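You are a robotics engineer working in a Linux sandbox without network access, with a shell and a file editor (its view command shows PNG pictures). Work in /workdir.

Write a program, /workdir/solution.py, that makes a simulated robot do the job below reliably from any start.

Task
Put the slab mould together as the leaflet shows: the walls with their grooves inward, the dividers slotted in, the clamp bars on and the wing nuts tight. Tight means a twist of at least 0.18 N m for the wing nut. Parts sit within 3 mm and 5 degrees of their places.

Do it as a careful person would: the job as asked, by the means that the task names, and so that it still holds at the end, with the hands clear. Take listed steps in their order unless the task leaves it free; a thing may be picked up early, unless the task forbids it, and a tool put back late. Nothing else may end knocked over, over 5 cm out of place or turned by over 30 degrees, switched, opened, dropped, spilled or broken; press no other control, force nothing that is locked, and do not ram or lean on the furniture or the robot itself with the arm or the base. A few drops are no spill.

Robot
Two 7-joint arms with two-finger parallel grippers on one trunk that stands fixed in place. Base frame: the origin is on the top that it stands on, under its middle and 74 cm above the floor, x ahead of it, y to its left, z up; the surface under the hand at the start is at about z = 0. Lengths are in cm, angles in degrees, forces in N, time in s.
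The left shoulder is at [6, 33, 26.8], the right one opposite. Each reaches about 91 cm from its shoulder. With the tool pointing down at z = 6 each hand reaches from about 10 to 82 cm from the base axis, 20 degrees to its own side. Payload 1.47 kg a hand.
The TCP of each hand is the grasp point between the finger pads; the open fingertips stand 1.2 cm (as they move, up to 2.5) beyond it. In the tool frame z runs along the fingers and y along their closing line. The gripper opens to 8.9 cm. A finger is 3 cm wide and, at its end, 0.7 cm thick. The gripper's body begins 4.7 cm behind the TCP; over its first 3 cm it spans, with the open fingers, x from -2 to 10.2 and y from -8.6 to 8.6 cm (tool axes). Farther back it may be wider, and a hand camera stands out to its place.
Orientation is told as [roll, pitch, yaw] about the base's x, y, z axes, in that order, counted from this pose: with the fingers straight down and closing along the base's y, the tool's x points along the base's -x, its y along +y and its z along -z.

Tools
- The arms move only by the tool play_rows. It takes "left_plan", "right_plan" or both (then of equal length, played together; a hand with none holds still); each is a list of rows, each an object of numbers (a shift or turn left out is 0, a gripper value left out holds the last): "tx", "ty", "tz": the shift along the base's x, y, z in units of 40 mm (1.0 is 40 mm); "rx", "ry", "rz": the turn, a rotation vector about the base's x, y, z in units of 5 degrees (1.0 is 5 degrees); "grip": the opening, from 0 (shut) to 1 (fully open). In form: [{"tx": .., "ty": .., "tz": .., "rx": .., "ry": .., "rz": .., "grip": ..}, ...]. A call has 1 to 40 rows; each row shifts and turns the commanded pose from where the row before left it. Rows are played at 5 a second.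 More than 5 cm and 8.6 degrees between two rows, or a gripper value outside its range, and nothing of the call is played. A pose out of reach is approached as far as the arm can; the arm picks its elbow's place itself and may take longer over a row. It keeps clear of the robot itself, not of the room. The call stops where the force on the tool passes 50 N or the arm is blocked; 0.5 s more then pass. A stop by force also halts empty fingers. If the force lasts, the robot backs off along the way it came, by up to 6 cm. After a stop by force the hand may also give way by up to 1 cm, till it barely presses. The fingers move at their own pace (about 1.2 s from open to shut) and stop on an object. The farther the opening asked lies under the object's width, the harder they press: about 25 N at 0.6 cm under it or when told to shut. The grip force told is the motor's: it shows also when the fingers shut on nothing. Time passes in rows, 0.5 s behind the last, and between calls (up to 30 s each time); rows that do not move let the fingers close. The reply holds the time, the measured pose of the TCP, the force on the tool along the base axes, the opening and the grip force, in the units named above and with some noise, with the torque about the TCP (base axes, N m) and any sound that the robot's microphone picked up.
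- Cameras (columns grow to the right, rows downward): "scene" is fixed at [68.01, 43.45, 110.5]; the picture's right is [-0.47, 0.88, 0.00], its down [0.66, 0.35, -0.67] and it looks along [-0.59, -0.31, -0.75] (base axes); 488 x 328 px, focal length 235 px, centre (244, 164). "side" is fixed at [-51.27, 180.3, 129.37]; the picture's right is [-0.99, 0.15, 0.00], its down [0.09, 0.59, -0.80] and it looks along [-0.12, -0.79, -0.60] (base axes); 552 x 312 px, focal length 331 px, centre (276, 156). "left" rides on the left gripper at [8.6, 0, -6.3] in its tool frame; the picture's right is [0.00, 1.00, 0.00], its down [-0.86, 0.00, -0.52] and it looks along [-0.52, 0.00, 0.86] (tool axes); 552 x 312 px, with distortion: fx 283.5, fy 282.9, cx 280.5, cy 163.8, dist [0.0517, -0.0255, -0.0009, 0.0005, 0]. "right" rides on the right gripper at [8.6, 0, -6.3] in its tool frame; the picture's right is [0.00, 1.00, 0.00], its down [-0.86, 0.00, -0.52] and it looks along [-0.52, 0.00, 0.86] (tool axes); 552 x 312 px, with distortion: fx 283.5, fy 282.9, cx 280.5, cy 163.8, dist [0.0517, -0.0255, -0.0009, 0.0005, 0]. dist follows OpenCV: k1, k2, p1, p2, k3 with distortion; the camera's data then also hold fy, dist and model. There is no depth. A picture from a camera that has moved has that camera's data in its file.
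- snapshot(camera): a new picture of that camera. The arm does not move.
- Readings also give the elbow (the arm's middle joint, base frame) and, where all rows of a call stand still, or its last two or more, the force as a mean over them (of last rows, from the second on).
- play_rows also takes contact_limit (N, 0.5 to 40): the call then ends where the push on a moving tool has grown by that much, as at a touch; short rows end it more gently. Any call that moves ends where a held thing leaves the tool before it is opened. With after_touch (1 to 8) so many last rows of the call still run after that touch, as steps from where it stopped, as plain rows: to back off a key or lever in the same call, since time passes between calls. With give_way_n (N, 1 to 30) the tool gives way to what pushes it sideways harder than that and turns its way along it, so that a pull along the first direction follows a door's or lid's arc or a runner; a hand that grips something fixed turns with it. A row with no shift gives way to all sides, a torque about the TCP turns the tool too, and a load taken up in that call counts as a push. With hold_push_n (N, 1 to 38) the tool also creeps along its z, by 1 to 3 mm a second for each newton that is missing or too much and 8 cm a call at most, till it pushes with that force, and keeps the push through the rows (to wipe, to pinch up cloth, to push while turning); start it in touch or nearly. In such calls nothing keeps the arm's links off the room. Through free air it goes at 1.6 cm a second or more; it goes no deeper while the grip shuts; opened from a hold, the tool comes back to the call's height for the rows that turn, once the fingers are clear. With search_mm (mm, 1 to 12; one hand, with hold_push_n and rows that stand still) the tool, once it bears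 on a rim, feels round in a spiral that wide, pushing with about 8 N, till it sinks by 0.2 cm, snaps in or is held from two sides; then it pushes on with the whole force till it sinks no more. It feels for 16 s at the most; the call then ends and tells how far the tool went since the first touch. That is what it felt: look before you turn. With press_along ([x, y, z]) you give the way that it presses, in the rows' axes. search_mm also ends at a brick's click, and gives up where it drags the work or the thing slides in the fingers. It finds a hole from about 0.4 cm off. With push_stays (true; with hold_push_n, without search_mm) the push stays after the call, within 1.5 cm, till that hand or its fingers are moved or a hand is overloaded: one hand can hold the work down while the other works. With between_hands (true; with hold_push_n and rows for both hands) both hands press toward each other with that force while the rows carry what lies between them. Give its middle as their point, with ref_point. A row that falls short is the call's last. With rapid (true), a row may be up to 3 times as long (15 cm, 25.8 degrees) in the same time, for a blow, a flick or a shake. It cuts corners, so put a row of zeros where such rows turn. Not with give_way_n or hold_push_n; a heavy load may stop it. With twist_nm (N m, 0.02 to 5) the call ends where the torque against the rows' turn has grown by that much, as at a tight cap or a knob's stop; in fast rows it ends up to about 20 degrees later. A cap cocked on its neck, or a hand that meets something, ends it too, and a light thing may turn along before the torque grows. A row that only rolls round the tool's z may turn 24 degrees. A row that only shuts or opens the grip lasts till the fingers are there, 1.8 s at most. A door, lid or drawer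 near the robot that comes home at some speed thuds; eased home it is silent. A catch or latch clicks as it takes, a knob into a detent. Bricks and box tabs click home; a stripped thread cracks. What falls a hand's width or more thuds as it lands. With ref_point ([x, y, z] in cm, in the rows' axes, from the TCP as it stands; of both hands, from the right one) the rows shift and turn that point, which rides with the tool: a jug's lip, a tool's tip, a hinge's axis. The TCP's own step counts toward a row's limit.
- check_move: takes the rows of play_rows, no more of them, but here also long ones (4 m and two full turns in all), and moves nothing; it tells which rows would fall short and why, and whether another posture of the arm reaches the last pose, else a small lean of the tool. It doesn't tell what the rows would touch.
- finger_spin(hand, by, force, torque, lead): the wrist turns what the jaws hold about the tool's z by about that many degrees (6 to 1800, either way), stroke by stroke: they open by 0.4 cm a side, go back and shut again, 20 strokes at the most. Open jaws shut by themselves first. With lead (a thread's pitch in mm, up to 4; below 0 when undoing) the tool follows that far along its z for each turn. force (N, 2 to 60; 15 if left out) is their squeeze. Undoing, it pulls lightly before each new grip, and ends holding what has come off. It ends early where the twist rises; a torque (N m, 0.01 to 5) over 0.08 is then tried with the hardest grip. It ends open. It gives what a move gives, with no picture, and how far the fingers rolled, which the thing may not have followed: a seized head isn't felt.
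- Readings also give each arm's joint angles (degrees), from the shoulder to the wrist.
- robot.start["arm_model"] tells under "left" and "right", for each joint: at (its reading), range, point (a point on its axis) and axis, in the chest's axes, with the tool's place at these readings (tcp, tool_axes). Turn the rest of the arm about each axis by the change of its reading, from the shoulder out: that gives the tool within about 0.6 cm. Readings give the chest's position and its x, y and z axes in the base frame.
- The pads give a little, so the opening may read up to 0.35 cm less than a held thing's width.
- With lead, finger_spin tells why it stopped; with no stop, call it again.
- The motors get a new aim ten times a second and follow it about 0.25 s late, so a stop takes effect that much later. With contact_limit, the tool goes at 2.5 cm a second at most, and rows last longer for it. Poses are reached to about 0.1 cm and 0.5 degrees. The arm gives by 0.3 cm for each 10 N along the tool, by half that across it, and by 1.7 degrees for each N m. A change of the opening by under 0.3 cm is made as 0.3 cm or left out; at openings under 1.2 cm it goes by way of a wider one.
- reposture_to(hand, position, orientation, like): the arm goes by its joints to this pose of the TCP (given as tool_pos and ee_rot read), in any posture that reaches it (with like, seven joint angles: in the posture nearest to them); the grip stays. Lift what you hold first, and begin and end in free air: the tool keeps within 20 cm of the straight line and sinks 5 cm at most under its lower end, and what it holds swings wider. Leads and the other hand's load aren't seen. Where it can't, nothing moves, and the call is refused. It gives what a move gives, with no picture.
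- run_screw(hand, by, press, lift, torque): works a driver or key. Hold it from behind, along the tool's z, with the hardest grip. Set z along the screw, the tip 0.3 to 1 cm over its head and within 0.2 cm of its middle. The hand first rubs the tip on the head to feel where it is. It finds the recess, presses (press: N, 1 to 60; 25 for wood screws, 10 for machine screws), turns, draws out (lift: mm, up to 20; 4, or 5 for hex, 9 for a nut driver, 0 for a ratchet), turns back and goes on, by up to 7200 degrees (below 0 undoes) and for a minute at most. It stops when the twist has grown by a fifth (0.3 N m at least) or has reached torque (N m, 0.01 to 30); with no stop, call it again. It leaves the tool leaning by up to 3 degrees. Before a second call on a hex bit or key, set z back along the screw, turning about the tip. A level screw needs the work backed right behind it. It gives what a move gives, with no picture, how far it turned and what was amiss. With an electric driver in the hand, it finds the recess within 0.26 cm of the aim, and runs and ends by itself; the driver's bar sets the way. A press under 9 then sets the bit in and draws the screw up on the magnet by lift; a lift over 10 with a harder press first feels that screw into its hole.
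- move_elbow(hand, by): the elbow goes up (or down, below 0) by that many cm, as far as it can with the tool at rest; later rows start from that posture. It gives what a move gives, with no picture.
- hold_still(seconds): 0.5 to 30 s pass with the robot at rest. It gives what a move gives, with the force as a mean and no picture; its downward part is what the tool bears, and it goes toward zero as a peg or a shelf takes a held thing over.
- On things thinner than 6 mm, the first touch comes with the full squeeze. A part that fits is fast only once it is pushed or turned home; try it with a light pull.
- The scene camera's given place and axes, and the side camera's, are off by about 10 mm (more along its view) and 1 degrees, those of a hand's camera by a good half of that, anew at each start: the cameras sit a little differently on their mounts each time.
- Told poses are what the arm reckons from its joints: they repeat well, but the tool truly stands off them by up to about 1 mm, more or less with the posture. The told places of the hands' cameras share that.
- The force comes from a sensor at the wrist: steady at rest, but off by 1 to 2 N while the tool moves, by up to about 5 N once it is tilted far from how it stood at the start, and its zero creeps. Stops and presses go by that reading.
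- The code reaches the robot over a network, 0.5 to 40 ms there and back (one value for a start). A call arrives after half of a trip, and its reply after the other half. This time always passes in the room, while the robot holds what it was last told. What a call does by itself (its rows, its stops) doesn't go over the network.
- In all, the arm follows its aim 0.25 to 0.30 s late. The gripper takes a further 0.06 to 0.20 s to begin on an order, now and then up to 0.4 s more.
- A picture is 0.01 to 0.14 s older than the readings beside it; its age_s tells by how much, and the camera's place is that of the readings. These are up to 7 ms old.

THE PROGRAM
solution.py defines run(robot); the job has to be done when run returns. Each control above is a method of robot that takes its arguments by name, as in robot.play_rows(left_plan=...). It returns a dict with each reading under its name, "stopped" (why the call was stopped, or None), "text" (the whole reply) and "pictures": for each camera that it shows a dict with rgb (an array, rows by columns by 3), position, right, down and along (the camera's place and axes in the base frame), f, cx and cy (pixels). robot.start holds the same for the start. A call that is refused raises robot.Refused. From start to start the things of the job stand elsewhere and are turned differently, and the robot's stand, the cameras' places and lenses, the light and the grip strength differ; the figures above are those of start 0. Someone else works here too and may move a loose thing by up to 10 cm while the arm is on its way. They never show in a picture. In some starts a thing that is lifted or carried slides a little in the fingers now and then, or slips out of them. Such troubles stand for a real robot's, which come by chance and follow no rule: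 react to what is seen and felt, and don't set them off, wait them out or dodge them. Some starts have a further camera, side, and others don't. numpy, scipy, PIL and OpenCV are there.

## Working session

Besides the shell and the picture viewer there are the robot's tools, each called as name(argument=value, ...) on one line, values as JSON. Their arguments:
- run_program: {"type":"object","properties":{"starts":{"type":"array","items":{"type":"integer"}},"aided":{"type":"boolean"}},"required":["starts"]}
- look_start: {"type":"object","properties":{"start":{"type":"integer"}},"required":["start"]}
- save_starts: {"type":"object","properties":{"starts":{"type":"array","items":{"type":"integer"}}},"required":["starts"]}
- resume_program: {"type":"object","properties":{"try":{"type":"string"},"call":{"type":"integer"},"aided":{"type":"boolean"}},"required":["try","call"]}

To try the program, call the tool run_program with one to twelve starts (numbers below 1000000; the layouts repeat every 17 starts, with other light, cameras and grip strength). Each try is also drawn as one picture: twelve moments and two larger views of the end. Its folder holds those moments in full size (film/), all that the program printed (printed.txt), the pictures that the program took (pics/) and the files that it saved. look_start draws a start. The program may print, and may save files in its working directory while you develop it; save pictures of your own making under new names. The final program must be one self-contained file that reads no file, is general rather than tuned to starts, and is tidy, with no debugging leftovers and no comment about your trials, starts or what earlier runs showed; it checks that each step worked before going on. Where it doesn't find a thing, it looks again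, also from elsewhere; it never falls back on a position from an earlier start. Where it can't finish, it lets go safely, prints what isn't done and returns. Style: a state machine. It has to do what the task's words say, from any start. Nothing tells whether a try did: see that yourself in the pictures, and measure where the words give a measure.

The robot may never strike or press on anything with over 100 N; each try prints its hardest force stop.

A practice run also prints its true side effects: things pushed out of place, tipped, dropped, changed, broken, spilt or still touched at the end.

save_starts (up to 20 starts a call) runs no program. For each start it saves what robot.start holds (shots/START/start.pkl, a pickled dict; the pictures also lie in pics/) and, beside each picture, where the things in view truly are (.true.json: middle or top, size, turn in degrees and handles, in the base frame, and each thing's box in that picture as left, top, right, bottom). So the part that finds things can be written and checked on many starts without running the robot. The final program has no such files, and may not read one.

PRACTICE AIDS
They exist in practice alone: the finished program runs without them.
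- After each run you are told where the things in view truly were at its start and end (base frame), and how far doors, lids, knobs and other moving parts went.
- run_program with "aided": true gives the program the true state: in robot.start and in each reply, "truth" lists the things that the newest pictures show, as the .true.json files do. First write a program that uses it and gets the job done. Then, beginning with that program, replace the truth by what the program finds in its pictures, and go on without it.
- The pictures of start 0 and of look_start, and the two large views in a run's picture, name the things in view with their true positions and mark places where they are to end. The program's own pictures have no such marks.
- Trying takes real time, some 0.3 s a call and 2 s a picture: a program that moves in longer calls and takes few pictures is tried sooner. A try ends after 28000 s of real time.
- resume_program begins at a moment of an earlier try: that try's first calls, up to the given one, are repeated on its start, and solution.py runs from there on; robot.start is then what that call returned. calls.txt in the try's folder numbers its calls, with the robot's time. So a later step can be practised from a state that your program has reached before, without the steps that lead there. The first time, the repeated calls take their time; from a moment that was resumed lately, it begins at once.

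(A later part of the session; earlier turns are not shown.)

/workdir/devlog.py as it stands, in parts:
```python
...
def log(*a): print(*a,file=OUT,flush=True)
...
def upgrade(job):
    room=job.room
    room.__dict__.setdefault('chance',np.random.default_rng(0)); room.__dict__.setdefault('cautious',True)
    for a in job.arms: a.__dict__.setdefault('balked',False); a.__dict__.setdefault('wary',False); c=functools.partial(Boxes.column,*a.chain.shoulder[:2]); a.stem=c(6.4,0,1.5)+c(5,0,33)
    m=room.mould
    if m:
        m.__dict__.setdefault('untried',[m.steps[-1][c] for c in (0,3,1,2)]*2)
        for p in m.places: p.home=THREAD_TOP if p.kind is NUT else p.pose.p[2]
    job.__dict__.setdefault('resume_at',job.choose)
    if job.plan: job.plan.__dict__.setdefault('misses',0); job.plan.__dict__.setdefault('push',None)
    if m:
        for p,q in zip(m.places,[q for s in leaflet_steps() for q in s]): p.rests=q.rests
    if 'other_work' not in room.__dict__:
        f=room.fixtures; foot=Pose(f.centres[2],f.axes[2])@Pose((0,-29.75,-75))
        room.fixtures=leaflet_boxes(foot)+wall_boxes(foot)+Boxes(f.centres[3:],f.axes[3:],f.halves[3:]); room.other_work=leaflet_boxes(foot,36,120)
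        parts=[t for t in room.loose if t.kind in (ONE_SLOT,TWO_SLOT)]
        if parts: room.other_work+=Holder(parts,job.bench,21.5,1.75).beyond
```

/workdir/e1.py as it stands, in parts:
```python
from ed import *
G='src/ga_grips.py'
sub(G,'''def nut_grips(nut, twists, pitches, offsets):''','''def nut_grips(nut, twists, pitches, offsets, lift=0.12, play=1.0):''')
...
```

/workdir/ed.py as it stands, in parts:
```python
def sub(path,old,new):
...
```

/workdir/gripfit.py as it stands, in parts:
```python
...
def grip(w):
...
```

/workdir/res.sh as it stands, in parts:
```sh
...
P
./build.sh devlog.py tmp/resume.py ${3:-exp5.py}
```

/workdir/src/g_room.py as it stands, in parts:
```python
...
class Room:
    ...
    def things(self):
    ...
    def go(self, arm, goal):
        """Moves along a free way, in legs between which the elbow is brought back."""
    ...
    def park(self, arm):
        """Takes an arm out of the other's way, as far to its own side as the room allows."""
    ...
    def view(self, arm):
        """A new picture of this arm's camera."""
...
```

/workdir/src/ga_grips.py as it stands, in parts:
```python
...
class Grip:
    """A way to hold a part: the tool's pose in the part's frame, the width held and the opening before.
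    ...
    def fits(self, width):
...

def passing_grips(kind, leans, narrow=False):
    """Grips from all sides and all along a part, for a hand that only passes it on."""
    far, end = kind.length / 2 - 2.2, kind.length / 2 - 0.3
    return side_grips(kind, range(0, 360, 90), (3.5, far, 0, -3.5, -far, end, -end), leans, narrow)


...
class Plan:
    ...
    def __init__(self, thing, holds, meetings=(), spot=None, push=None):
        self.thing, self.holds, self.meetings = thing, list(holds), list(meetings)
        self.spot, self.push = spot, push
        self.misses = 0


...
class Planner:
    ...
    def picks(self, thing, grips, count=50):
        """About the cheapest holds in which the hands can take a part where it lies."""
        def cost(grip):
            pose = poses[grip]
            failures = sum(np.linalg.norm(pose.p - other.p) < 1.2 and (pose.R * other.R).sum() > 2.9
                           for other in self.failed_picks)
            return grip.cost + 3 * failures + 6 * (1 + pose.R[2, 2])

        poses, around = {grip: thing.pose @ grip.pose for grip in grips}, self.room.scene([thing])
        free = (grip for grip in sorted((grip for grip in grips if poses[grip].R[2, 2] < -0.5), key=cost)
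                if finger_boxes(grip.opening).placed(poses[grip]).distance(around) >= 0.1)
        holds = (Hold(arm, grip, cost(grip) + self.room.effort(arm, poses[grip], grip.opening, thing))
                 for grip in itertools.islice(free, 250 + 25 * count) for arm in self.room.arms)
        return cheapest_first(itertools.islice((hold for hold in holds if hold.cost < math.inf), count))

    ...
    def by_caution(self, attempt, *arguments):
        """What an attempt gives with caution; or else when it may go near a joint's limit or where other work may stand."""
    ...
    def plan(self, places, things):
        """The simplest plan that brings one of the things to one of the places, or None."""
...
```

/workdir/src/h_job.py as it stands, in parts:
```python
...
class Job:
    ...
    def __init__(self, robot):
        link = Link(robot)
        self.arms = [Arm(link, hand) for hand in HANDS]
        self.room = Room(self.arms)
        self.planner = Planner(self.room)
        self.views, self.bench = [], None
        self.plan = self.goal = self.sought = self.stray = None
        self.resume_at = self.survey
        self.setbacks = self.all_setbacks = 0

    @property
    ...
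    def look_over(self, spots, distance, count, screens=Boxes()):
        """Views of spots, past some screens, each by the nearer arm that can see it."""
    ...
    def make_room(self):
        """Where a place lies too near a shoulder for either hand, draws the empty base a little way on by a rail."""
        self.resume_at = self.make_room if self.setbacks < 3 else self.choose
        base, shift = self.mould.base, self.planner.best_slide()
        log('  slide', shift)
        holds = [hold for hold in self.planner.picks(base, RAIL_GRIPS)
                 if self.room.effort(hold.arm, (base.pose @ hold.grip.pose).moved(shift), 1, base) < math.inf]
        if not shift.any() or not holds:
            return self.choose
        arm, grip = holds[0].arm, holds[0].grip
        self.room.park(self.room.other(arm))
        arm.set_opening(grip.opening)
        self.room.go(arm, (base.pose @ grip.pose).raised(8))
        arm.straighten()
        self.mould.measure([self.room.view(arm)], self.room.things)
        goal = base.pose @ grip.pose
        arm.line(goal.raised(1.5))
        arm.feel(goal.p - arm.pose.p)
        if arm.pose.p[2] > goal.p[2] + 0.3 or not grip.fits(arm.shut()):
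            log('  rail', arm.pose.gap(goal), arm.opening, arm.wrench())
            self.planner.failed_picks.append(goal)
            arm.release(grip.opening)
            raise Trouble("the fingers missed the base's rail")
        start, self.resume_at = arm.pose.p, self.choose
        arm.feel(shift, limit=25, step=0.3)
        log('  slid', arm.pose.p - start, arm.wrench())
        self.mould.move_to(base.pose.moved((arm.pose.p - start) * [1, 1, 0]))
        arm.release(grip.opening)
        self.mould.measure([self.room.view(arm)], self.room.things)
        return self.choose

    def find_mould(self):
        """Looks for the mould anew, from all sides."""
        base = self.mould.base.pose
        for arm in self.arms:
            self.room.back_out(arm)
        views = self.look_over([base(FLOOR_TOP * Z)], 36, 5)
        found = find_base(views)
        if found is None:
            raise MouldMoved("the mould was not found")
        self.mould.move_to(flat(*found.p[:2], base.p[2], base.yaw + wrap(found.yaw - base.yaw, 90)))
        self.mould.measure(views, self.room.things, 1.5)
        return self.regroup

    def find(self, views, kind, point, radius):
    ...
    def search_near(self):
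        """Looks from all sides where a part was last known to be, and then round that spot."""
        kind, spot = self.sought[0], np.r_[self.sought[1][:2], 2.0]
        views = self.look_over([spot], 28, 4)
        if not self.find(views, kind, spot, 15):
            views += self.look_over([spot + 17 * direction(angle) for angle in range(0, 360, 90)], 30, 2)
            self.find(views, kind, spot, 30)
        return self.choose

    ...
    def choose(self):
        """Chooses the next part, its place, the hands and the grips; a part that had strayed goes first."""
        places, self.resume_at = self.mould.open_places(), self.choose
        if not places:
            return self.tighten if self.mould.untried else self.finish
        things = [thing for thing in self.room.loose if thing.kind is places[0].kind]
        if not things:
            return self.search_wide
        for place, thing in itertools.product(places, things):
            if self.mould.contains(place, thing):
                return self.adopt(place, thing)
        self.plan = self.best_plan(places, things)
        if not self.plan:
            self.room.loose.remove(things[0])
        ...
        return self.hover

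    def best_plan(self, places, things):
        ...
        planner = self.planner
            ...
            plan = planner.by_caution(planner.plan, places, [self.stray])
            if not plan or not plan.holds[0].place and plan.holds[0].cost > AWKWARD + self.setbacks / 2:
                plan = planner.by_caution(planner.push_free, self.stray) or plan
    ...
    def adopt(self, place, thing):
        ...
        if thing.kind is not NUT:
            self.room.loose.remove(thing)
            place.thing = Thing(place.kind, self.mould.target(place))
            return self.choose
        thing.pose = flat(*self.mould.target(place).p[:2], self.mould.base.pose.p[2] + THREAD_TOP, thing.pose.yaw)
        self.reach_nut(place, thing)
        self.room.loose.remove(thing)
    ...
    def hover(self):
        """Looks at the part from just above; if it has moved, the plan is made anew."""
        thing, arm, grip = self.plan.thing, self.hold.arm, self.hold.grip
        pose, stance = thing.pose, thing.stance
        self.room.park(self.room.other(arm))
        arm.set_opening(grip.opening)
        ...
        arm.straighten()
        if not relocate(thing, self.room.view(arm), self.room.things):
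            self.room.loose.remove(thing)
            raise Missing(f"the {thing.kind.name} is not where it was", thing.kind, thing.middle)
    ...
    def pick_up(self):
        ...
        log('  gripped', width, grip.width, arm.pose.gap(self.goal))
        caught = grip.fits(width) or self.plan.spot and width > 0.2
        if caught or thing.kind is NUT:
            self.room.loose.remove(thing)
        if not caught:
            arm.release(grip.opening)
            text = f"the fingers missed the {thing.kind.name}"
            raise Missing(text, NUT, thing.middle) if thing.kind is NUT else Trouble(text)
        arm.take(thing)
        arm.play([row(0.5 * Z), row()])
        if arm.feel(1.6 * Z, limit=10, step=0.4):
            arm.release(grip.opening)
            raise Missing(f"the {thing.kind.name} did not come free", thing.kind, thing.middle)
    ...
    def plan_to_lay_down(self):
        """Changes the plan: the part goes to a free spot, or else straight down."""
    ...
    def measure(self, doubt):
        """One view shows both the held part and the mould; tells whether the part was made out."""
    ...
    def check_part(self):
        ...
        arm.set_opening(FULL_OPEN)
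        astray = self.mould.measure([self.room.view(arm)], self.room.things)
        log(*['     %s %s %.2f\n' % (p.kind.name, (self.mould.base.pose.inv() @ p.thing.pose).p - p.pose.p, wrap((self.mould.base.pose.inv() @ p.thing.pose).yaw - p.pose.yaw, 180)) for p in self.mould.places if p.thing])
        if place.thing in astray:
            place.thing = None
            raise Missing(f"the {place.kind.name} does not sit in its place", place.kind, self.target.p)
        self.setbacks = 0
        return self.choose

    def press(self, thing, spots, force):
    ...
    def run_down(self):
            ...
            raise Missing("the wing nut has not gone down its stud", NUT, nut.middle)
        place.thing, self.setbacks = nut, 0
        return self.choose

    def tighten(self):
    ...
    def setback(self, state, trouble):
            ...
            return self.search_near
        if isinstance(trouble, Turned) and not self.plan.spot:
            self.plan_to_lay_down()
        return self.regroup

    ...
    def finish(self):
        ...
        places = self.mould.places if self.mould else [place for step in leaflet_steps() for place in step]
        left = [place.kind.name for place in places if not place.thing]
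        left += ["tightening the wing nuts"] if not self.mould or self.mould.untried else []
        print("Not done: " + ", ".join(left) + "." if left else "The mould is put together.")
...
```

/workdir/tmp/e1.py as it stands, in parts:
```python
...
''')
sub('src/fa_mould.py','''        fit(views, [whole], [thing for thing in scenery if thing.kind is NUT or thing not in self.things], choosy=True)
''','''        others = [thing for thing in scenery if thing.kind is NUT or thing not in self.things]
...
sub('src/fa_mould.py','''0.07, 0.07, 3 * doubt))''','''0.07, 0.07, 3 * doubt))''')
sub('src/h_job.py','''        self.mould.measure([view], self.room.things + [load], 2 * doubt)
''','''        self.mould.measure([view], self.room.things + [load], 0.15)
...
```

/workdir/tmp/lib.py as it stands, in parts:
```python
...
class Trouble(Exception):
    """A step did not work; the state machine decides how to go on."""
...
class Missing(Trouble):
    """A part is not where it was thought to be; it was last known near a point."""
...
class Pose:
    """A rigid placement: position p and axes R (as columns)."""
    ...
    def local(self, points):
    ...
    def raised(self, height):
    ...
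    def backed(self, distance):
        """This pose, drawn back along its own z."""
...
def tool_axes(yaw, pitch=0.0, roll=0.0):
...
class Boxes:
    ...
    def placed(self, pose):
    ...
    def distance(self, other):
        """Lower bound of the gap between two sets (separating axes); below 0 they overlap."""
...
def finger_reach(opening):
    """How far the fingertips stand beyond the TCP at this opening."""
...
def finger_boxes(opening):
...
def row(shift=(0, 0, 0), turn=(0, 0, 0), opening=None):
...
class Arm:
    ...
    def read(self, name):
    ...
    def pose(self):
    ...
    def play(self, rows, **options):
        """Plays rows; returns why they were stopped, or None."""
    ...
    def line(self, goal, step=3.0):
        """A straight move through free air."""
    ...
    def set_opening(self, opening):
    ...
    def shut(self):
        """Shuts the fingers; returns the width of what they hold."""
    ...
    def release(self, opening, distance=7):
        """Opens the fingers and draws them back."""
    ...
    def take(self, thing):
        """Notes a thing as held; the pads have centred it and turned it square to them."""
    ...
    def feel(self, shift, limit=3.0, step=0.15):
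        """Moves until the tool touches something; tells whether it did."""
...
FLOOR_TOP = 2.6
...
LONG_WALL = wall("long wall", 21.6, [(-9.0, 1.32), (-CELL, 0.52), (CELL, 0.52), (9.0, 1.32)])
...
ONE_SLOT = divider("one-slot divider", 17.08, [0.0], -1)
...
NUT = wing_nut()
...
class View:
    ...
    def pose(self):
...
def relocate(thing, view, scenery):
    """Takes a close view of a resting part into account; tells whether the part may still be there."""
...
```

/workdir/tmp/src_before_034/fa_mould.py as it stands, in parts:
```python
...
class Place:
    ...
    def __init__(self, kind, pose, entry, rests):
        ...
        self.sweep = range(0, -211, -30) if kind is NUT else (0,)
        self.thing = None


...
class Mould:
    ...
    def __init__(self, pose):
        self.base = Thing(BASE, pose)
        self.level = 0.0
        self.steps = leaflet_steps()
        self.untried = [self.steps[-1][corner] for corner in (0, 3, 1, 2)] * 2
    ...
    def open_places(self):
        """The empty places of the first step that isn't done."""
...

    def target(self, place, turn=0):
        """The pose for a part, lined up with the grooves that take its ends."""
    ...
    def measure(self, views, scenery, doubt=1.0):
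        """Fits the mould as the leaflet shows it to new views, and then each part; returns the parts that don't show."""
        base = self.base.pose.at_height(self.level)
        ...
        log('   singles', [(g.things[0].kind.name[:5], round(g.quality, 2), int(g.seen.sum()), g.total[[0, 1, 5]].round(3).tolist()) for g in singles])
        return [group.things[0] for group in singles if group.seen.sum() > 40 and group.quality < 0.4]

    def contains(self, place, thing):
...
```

```bash
cd /workdir && cat > e2.py <<'E'
from ed import *
G='src/ga_grips.py'; J='src/h_job.py'; R='src/g_room.py'; M='src/fa_mould.py'
sub(G,'''            failures = sum(np.linalg.norm(pose.p - other.p) < 1.2 and (pose.R * other.R).sum() > 2.9
                           for other in self.failed_picks)
            return grip.cost + 3 * failures + 6 * (1 + pose.R[2, 2])
''','''            gaps = [(np.linalg.norm(pose.p - other.p), (pose.R * other.R).sum()) for other in self.failed_picks]
            failures = sum(3 if shift < 1.2 and likeness > 2.9 else shift < 2.5 for shift, likeness in gaps)
            return grip.cost + failures + 6 * (1 + pose.R[2, 2])

        def has_room(grip):
            """Whether the fingers meet nothing else, neither open nor as they shut."""
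            return all(finger_boxes(opening).placed(poses[grip]).distance(around) >= least
                       for opening, least in ((grip.opening, 0.1), (grip.width, -0.2)))
''')
sub(G,'''        free = (grip for grip in sorted((grip for grip in grips if poses[grip].R[2, 2] < -0.5), key=cost)
                if finger_boxes(grip.opening).placed(poses[grip]).distance(around) >= 0.1)
''','''        free = filter(has_room, sorted((grip for grip in grips if poses[grip].R[2, 2] < -0.5), key=cost))
''')
sub(G,'''

def passing_grips(''','''RIGHTING_GRIPS = [Grip(Pose((x, 0, 3.6), tool_axes(yaw)).backed(finger_reach(5.4)), LONG_WALL.width, 5.4, abs(x))
                  for x in (0, 5.7, -5.7) for yaw in (0, 180)]


def passing_grips(''')
sub(G,"        self.misses = 0\n","        self.misses = self.troubles = 0\n")
sub(M,"        self.thing = None\n","        self.thing, self.rightings, self.spoilt = None, 0, False\n")
sub(M,"        self.level = 0.0\n","        self.level, self.in_doubt = 0.0, False\n")
sub(M,'''    def target(self, place, turn=0):''','''    def is_open_to(self, place):
        """Whether no part of a later step bars the way to a place."""
        later = itertools.takewhile(lambda step: place not in step, self.steps[::-1])
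        return place.kind is ONE_SLOT or not any(other.thing for step in later for other in step)

    def target(self, place, turn=0):''')
sub(M,"and then each part; returns the parts that don't show.","and then each part; returns the places of those astray.")
sub(M,"        return [group.things[0] for group in singles if group.seen.sum() > 40 and group.quality < 0.4]\n",'''        astray = [place for place, group in zip(places, singles)
                  if group.seen.sum() > 40 and group.quality < 0.4 and not place.spoilt]
        self.in_doubt |= bool(astray)
        return astray
''')
sub(J,"        places, self.resume_at = self.mould.open_places(), self.choose\n","        places, self.resume_at = self.mould.open_places(), self.choose\n        if self.mould.in_doubt:\n            return self.check_mould\n")
sub(J,"        astray = self.mould.measure([self.room.view(arm)], self.room.things)\n","        if not self.mould.measure([self.room.view(arm)], self.room.things):\n            self.setbacks = 0\n")
sub(J,'''        if place.thing in astray:
            place.thing = None
            raise Missing(f"the {place.kind.name} does not sit in its place", place.kind, self.target.p)
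        self.setbacks = 0
        return self.choose
''','''        return self.choose

    def check_mould(self):
        """Looks at the mould from all sides. A long wall astray is righted; any other part is put in anew if it can be."""
        mould = self.mould
        astray = mould.measure(self.look_over([mould.base.pose(FLOOR_TOP * Z)], 28, 4), self.room.things)
        self.leaning = next((place for place in astray if place.kind is LONG_WALL and place.rightings < 3), None)
        if self.leaning:
            return self.right_wall
        mould.in_doubt = False
        for place in filter(mould.is_open_to, astray):
            place.thing = None
            raise Missing(f"a {place.kind.name} does not sit in its place", place.kind, mould.target(place).p)
        for place in astray:
            place.spoilt = True
        return self.choose

    def right_wall(self):
        """Sets open fingers astride a long wall that may lean, and eases it upright from either side."""
        self.leaning.rightings += 1
        wall = self.leaning.thing
        wall.pose = self.mould.target(self.leaning)
        for hold in self.planner.by_caution(self.planner.picks, wall, RIGHTING_GRIPS)[:1]:
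            arm, astride = hold.arm, wall.pose @ hold.grip.pose
            self.room.park(self.room.other(arm))
            arm.set_opening(hold.grip.opening)
            self.room.go(arm, astride.raised(5))
            if not arm.feel(astride.p - arm.pose.p, step=0.3):
                for side in (-1, 1):
                    shift = side * (arm.opening - wall.kind.width) / 2 * wall.pose.R[:, 1]
                    arm.feel(astride.p + shift - arm.pose.p, limit=6)
                    log('  righting', wall.pose.local(arm.pose.p), shift @ wall.pose.R, arm.read('contact_force'))
                arm.line(astride)
            arm.line(astride.raised(5))
        return self.check_mould
''')
sub(J,"        self.plan = self.goal = self.sought = self.stray = None\n","        self.plan = self.goal = self.sought = self.stray = self.leaning = None\n")
sub(J,"        self.setbacks = self.all_setbacks = 0\n","        self.setbacks = self.all_setbacks = self.pushes = 0\n")
sub(J,"AWKWARD + self.setbacks / 2:","AWKWARD + 1.5 * self.pushes:")
sub(J,"        self.room.loose.remove(thing)\n        if self.hold.grip.low:\n","        self.room.loose.remove(thing)\n        self.pushes += 1\n        if self.hold.grip.low:\n            arm.feel(-Z, limit=2.5, step=0.1)\n")
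sub(J,"        arm.take(thing)\n        arm.play([row(0.5 * Z), row()])\n","        arm.take(thing)\n        self.pushes = 0\n        arm.play([row(0.5 * Z), row()])\n")
sub(J,'''        caught = grip.fits(width) or self.plan.spot and width > 0.2
        if caught or thing.kind is NUT:
            self.room.loose.remove(thing)
        if not caught:
            arm.release(grip.opening)
            text = f"the fingers missed the {thing.kind.name}"
            raise Missing(text, NUT, thing.middle) if thing.kind is NUT else Trouble(text)
''','''        self.room.loose.remove(thing)
        if not (grip.fits(width) or self.plan.spot and 0.2 < width < grip.width):
            arm.release(grip.opening)
            raise Missing(f"the fingers missed the {thing.kind.name}", thing.kind, thing.middle)
''')
sub(J,'''        if not relocate(thing, self.room.view(arm), self.room.things):
''','''        if not relocate(thing, self.room.view(arm), self.room.things) and (thing is not self.stray or self.setbacks < 3):
''')
sub(J,'''        """Looks at the part from just above; if it has moved, the plan is made anew."""''','''        """Looks at the part from just above; if it has moved, the plan is made anew.

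        A stray that has been found time and again is trusted, even if it is badly seen from there.
        """''')
sub(J,"        views = self.look_over([spot], 28, 4)\n","        views = self.look_over([spot], 28, 4)\n        self.mould.in_doubt |= kind is not NUT\n")
sub(J,"        place.thing, self.setbacks = nut, 0\n","        place.thing, self.setbacks = nut, 0\n        self.mould.in_doubt |= not self.mould.open_places()\n")
sub(J,'''        if isinstance(trouble, Turned) and not self.plan.spot:
            self.plan_to_lay_down()
''','''        if any(arm.held for arm in self.arms):
            self.plan.troubles += 1
            if self.plan.troubles > 3 or isinstance(trouble, Turned) and not self.plan.spot:
                self.plan_to_lay_down()
''')
sub(J,"        left = [place.kind.name for place in places if not place.thing]\n","        left = [place.kind.name for place in places if not place.thing or place.spoilt]\n")
for f in ('devlog.py','off.py'):
    sub(f,"    job.__dict__.setdefault('resume_at',job.choose)\n","""    job.__dict__.setdefault('resume_at',job.choose); job.__dict__.setdefault('pushes',0)
    if job.plan: job.plan.__dict__.setdefault('troubles',0)
    if m:
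        m.__dict__.setdefault('in_doubt',False)
        for p in m.places: p.__dict__.setdefault('rightings',0); p.__dict__.setdefault('spoilt',False)
""")
E
PYTHONPATH=. python e2.py && ./res.sh 033_start74 1300 exp11.py && python t61.py && python t58.py 033_start77
```

```text
033_start71 649 [-13.498   1.253   1.921] [] 1
    ([('left', np.float64(2.3), 0, 0, True, array([-13.498,   1.253,   2.861]), array([ 0.,  0., -1.]))], None, array([-0.028,  7.   ,  0.   ])) 4
033_start71 697 [-13.654  -0.581   1.685] [] 1
    ([('left', np.float64(1.8), 0, 0, True, array([-13.654,  -0.581,   2.16 ]), array([-0., -0., -1.]))], None, array([-0.146, -3.997,  0.   ])) 3
033_start74 1321 [-0.925  1.89   3.285] [] 1
    ([('left', np.float64(2.4), 0, 0, True, array([-0.769,  2.339,  4.45 ]), array([ 0.,  0., -1.]))], None, array([0.968, 1.146, 0.   ])) 3
033_start81 1440 [13.902 -1.75   0.896] [np.float64(7.5), np.float64(7.5), np.float64(7.5), np.float64(7.5), np.float64(7.6)] 1
    ([('left', np.float64(3.0), 0, 0, True, array([14.178, -1.389,  2.251]), array([-0., -0., -1.]))], None, array([ 1.498, -0.071,  0.   ])) 6
033_start84 431 [ 1.633 11.457  4.496] [np.float64(8.6), np.float64(9.0), np.float64(9.4), np.float64(9.6), np.float64(9.8)] 3
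    ([('right', np.float64(5.0), 0, 0, True, array([ 1.429, 12.374,  6.287]), array([-0.336, -0.061, -0.94 ]))], None, array([-6.677,  2.101,  0.   ])) 5
-0.7 -5.9 -35 ([('left', np.float64(1.3), 0, 85)], False) 5
-4.7 -3.8 90 ([('left', np.float64(5.9), np.float64(3.52), 0)], True) 4
0.3 -6.1 44 ([('left', np.float64(1.4), 0, 14)], False) 4
-5.6 5.1 66 ([('left', np.float64(1.1), 0, 36)], False) 4
5.8 6.0 -10 ([('left', np.float64(1.1), 0, 50)], False) 4
-6.3 2.1 -43 ([('left', np.float64(2.1), 0, 47)], False) 4
-6.8 -3.9 -86 ([('left', np.float64(6.1), np.float64(3.52), 4)], True) 4
-6.2 -4.7 -78 ([('left', np.float64(2.2), 0, 42)], False) 4
-0.2 -4.6 47 ([('left', np.float64(3.2), np.float64(2.99), 17)], True) 4
0.1 4.6 -74 ([('left', np.float64(5.0), np.float64(3.52), 16)], True) 5
```

```bash
cd /workdir && ls && wc -l src/*.py && cat build.sh res.sh && cat drop.py exp11.py stop.py
```

```text
__pycache__
an1.py
ba.py
base_lib.py
build.sh
cal1.py
devlog.py
drop.py
dry.py
dry_old.py
dryall.sh
e1.py
e2.py
ed.py
exp1.py
exp10.py
exp11.py
exp12.py
exp2.py
exp3.py
exp4.py
exp5.py
exp6.py
exp7.py
exp8.py
exp9.py
fit_base.py
fit_div.py
fit_walls.py
fitgeo.py
gripfit.py
layouts.py
lg.sh
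montage.py
o1.py
o2.py
off.py
out.txt
pics
res.sh
runs
shots
show.py
show_truth.py
solution.py
src
start0
stop.py
stop2.py
stop3.py
t1.py
t10.py
t11.py
t12.py
t13.py
t14.py
t15.py
t16.py
t17.py
t2.py
t20.py
t21.py
t22.py
t23.py
t24.py
t25.py
t26.py
t27.py
t28.py
t29.py
t3.py
t30.py
t31.py
t32.py
t33.py
t34.py
t35.py
t4.py
t40.py
t41.py
t42.py
t43.py
t44.py
t45.py
t5.py
t50.py
t51.py
t52.py
t53.py
t54.py
t55.py
t56.py
t57.py
t58.py
t59.py
t6.py
t60.py
t61.py
t62.py
t7.py
t8.py
t9.py
tmp
vlib.py
   124 src/a_head.py
    85 src/b_boxes.py
   314 src/c_arm.py
   182 src/d_parts.py
   208 src/e_camera.py
   192 src/f_find.py
   125 src/f_nuts.py
   130 src/f_strays.py
   107 src/fa_mould.py
   223 src/g_room.py
   349 src/ga_grips.py
   781 src/h_job.py
  2820 total
#!/bin/bash
# usage: build.sh [extra dev files]; without extras: the final program (log lines stripped)
cd /workdir
if [ $# -eq 0 ]; then cat src/*.py | grep -v '^\s*log(' > solution.py; else cat src/*.py "$@" > solution.py; fi
cat src/*.py > tmp/lib.py
#!/bin/bash
# usage: res.sh RUN CALL [exp]  -> solution.py that resumes there
cd /workdir; python - "$1" "$2" <<'P'
import pickle,sys
S=pickle.load(open(f'runs/{sys.argv[1]}/states.pkl','rb')); c=int(sys.argv[2])
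open('tmp/resume.py','w').write(f'\nRESUME=({c},{S[c]!r})\n')
P
./build.sh devlog.py tmp/resume.py ${3:-exp5.py}

# dev only: lets each kind of part fall once just after it has been lifted
_T0=time.time()
DROPPED=set(); _RNG=np.random.default_rng(int(time.time()*1000)%100000)
DROP_KINDS=(LONG_WALL,SHORT_WALL,TWO_SLOT,ONE_SLOT,BAR)
def STOP(job,state): return time.time()-_T0>6000 or job.all_setbacks>25 or state==job.choose and all(p.thing for p in job.mould.steps[4])
_pick=Job.pick_up
def pick_up(self):
    nxt=_pick(self); arm=self.hold.arm; kind=arm.held.kind
    if kind in DROP_KINDS and kind not in DROPPED:
        DROPPED.add(kind)
        side=_RNG.choice([-1,1])*_RNG.uniform(0.4,1.2); P=arm.pose
        arm.line(P.moved(side*P.R[:,1]-_RNG.uniform(0,2.5)*Z).turned(_RNG.normal()*4*P.R[:,0]+_RNG.normal()*2*Z))
        arm.set_opening(arm.opening+2); arm.play([row()]*4)
        log('  DROPPED',kind.name,side)
        raise Missing(f"the {kind.name} was let fall for practice",kind,arm.pose.p)
    return nxt
Job.pick_up=pick_up
_find=Job.find
def find(self,views,kind,point,radius):
    T=[t for t in self.arms[0].link.reading.get('truth',[]) if t['name']==kind.name]
    log('  truth',[(np.round(t['centre'],1).tolist(),t.get('yaw'),t.get('tilt')) for t in T])
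    return _find(self,views,kind,point,radius)
Job.find=find

_T0=time.time()
def STOP(job,state): return time.time()-_T0>1500 or state in (job.set_level,job.give_up)
_ls2=load_state
def load_state(robot,text):
    global _T0; _T0=time.time()
    job,state=_ls2(robot,text); job.setbacks=1; job.all_setbacks=1; return job,state
_find=Job.find
def find(self,views,kind,point,radius):
    T=[t for t in self.arms[0].link.reading.get('truth',[]) if t['name']==kind.name]
    log('  truth',[(np.round(t['centre'],1).tolist(),t.get('yaw'),t.get('tilt')) for t in T])
    return _find(self,views,kind,point,radius)
Job.find=find

def run(robot):
    if RESUME: CALLS[0]=RESUME[0]; job,state=load_state(robot,RESUME[1])
    else: job=Job(robot); state=job.look_around
    t0=time.time(); JOB[0]=job
    try:
        while state:
            save_state(job,state)
            TAG[0]=state.__name__; log('==',state.__name__,'call',CALLS[0],'real',round(time.time()-t0),'clock',job.arms[0].link.reading['clock'],'shot',len(SHOTS))
            if STOP(job,state): break
            try: state=state()
            except Trouble as trouble: state=job.setback(state,trouble)
        log('end',round(time.time()-t0),len(SHOTS),'setbacks',job.all_setbacks)
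    except Exception:
        import traceback; log(traceback.format_exc()); print(traceback.format_exc())
    finally: dump(robot)

_T0=time.time()
def STOP(job,state): return time.time()-_T0>7500 or job.all_setbacks>30
```

resume_program(try="033_start74", call=1300, aided=true)

```text
start 74: the program ran to its end; ended at 4627 s after 898 calls; force stops 0; side effects: none; picture: runs/038_start74/film.png
truly, at the start (base frame, cm): slab mould base middle [32.9, -3.0, 4.7], turned -93.0 degrees; long wall middle [35.9, 20.0, 3.3], turned -180.0 degrees; short wall middle [35.9, 30.0, 3.3], turned -180.0 degrees; one-slot divider middle [35.8, -25.0, 3.0], turned -180.0 degrees; clamp bar middle [32.8, -33.6, 1.4], turned -180.0 degrees; long wall middle [35.9, 15.0, 3.3], turned -180.0 degrees; short wall middle [35.9, 25.0, 3.3], turned -180.0 degrees; one-slot divider middle [35.8, -28.7, 3.0], turned -180.0 degrees; clamp bar middle [32.8, -38.8, 1.4], turned -180.0 degrees; two-slot divider middle [35.8, -21.3, 3.0], turned -180.0 degrees; wing nut middle [32.4, 35.3, 0.6], turned 44.0 degrees; parts holder middle [32.8, -30.3, 1.0], turned -90.0 degrees; parts holder middle [32.9, 22.5, 1.0], turned -90.0 degrees; soap blackberry middle [42.4, -46.0, 1.4], turned -90.0 degrees; leaflet middle [59.5, -3.0, 13.3], turned -89.0 degrees; green cake slice middle [33.1, -48.6, 3.1], turned 90.0 degrees
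truly, at the end (base frame, cm): slab mould base middle [32.9, -3.0, 4.7], turned -92.0 degrees; long wall middle [24.1, -2.6, 4.5], turned -92.0 degrees; short wall middle [32.6, -12.1, 4.5], turned -2.0 degrees; one-slot divider middle [32.8, -5.9, 4.8], turned 178.0 degrees; clamp bar middle [32.5, -12.0, 7.6], turned 177.0 degrees; long wall middle [41.7, -3.4, 4.5], turned 88.0 degrees; short wall middle [33.3, 6.0, 4.5], turned 178.0 degrees; one-slot divider middle [33.1, -0.1, 4.8], turned 177.0 degrees; clamp bar middle [33.3, 6.0, 7.6], turned 178.0 degrees; two-slot divider middle [32.9, -3.0, 4.8], turned -92.0 degrees; wing nut middle [27.6, -3.4, 3.2], turned -14.0 degrees; wing nut middle [22.3, 6.4, 9.3], turned 57.0 degrees; wing nut middle [43.5, -12.5, 9.3], turned -4.0 degrees; parts holder middle [32.9, 22.4, 1.0], turned -90.0 degrees; leaflet middle [59.5, -3.0, 13.3], turned -89.0 degrees; parts holder middle [32.8, -30.3, 1.0], turned -90.0 degrees
Setback: the wing nut had to be pushed free.
Setback: the wing nut had to be pushed free.
Setback: the wing nut had to be pushed free.
Setback: the wing nut had to be pushed free.
Setback: the wing nut had to be pushed free.
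Setback: the wing nut had to be pushed free.
Setback: the wing nut had to be pushed free.
Setback: the wing nut had to be pushed free.
Setback: the wing nut had to be pushed free.
Setback: the wing nut had to be pushed free.
Setback: the wing nut had to be pushed free.
Setback: the wing nut had to be pushed free.
Setback: the wing nut had to be pushed free.
Setback: the wing nut had to be pushed free.
Setback: the wing nut had to be pushed free.
Setback: the wing nut had to be pushed free.
```

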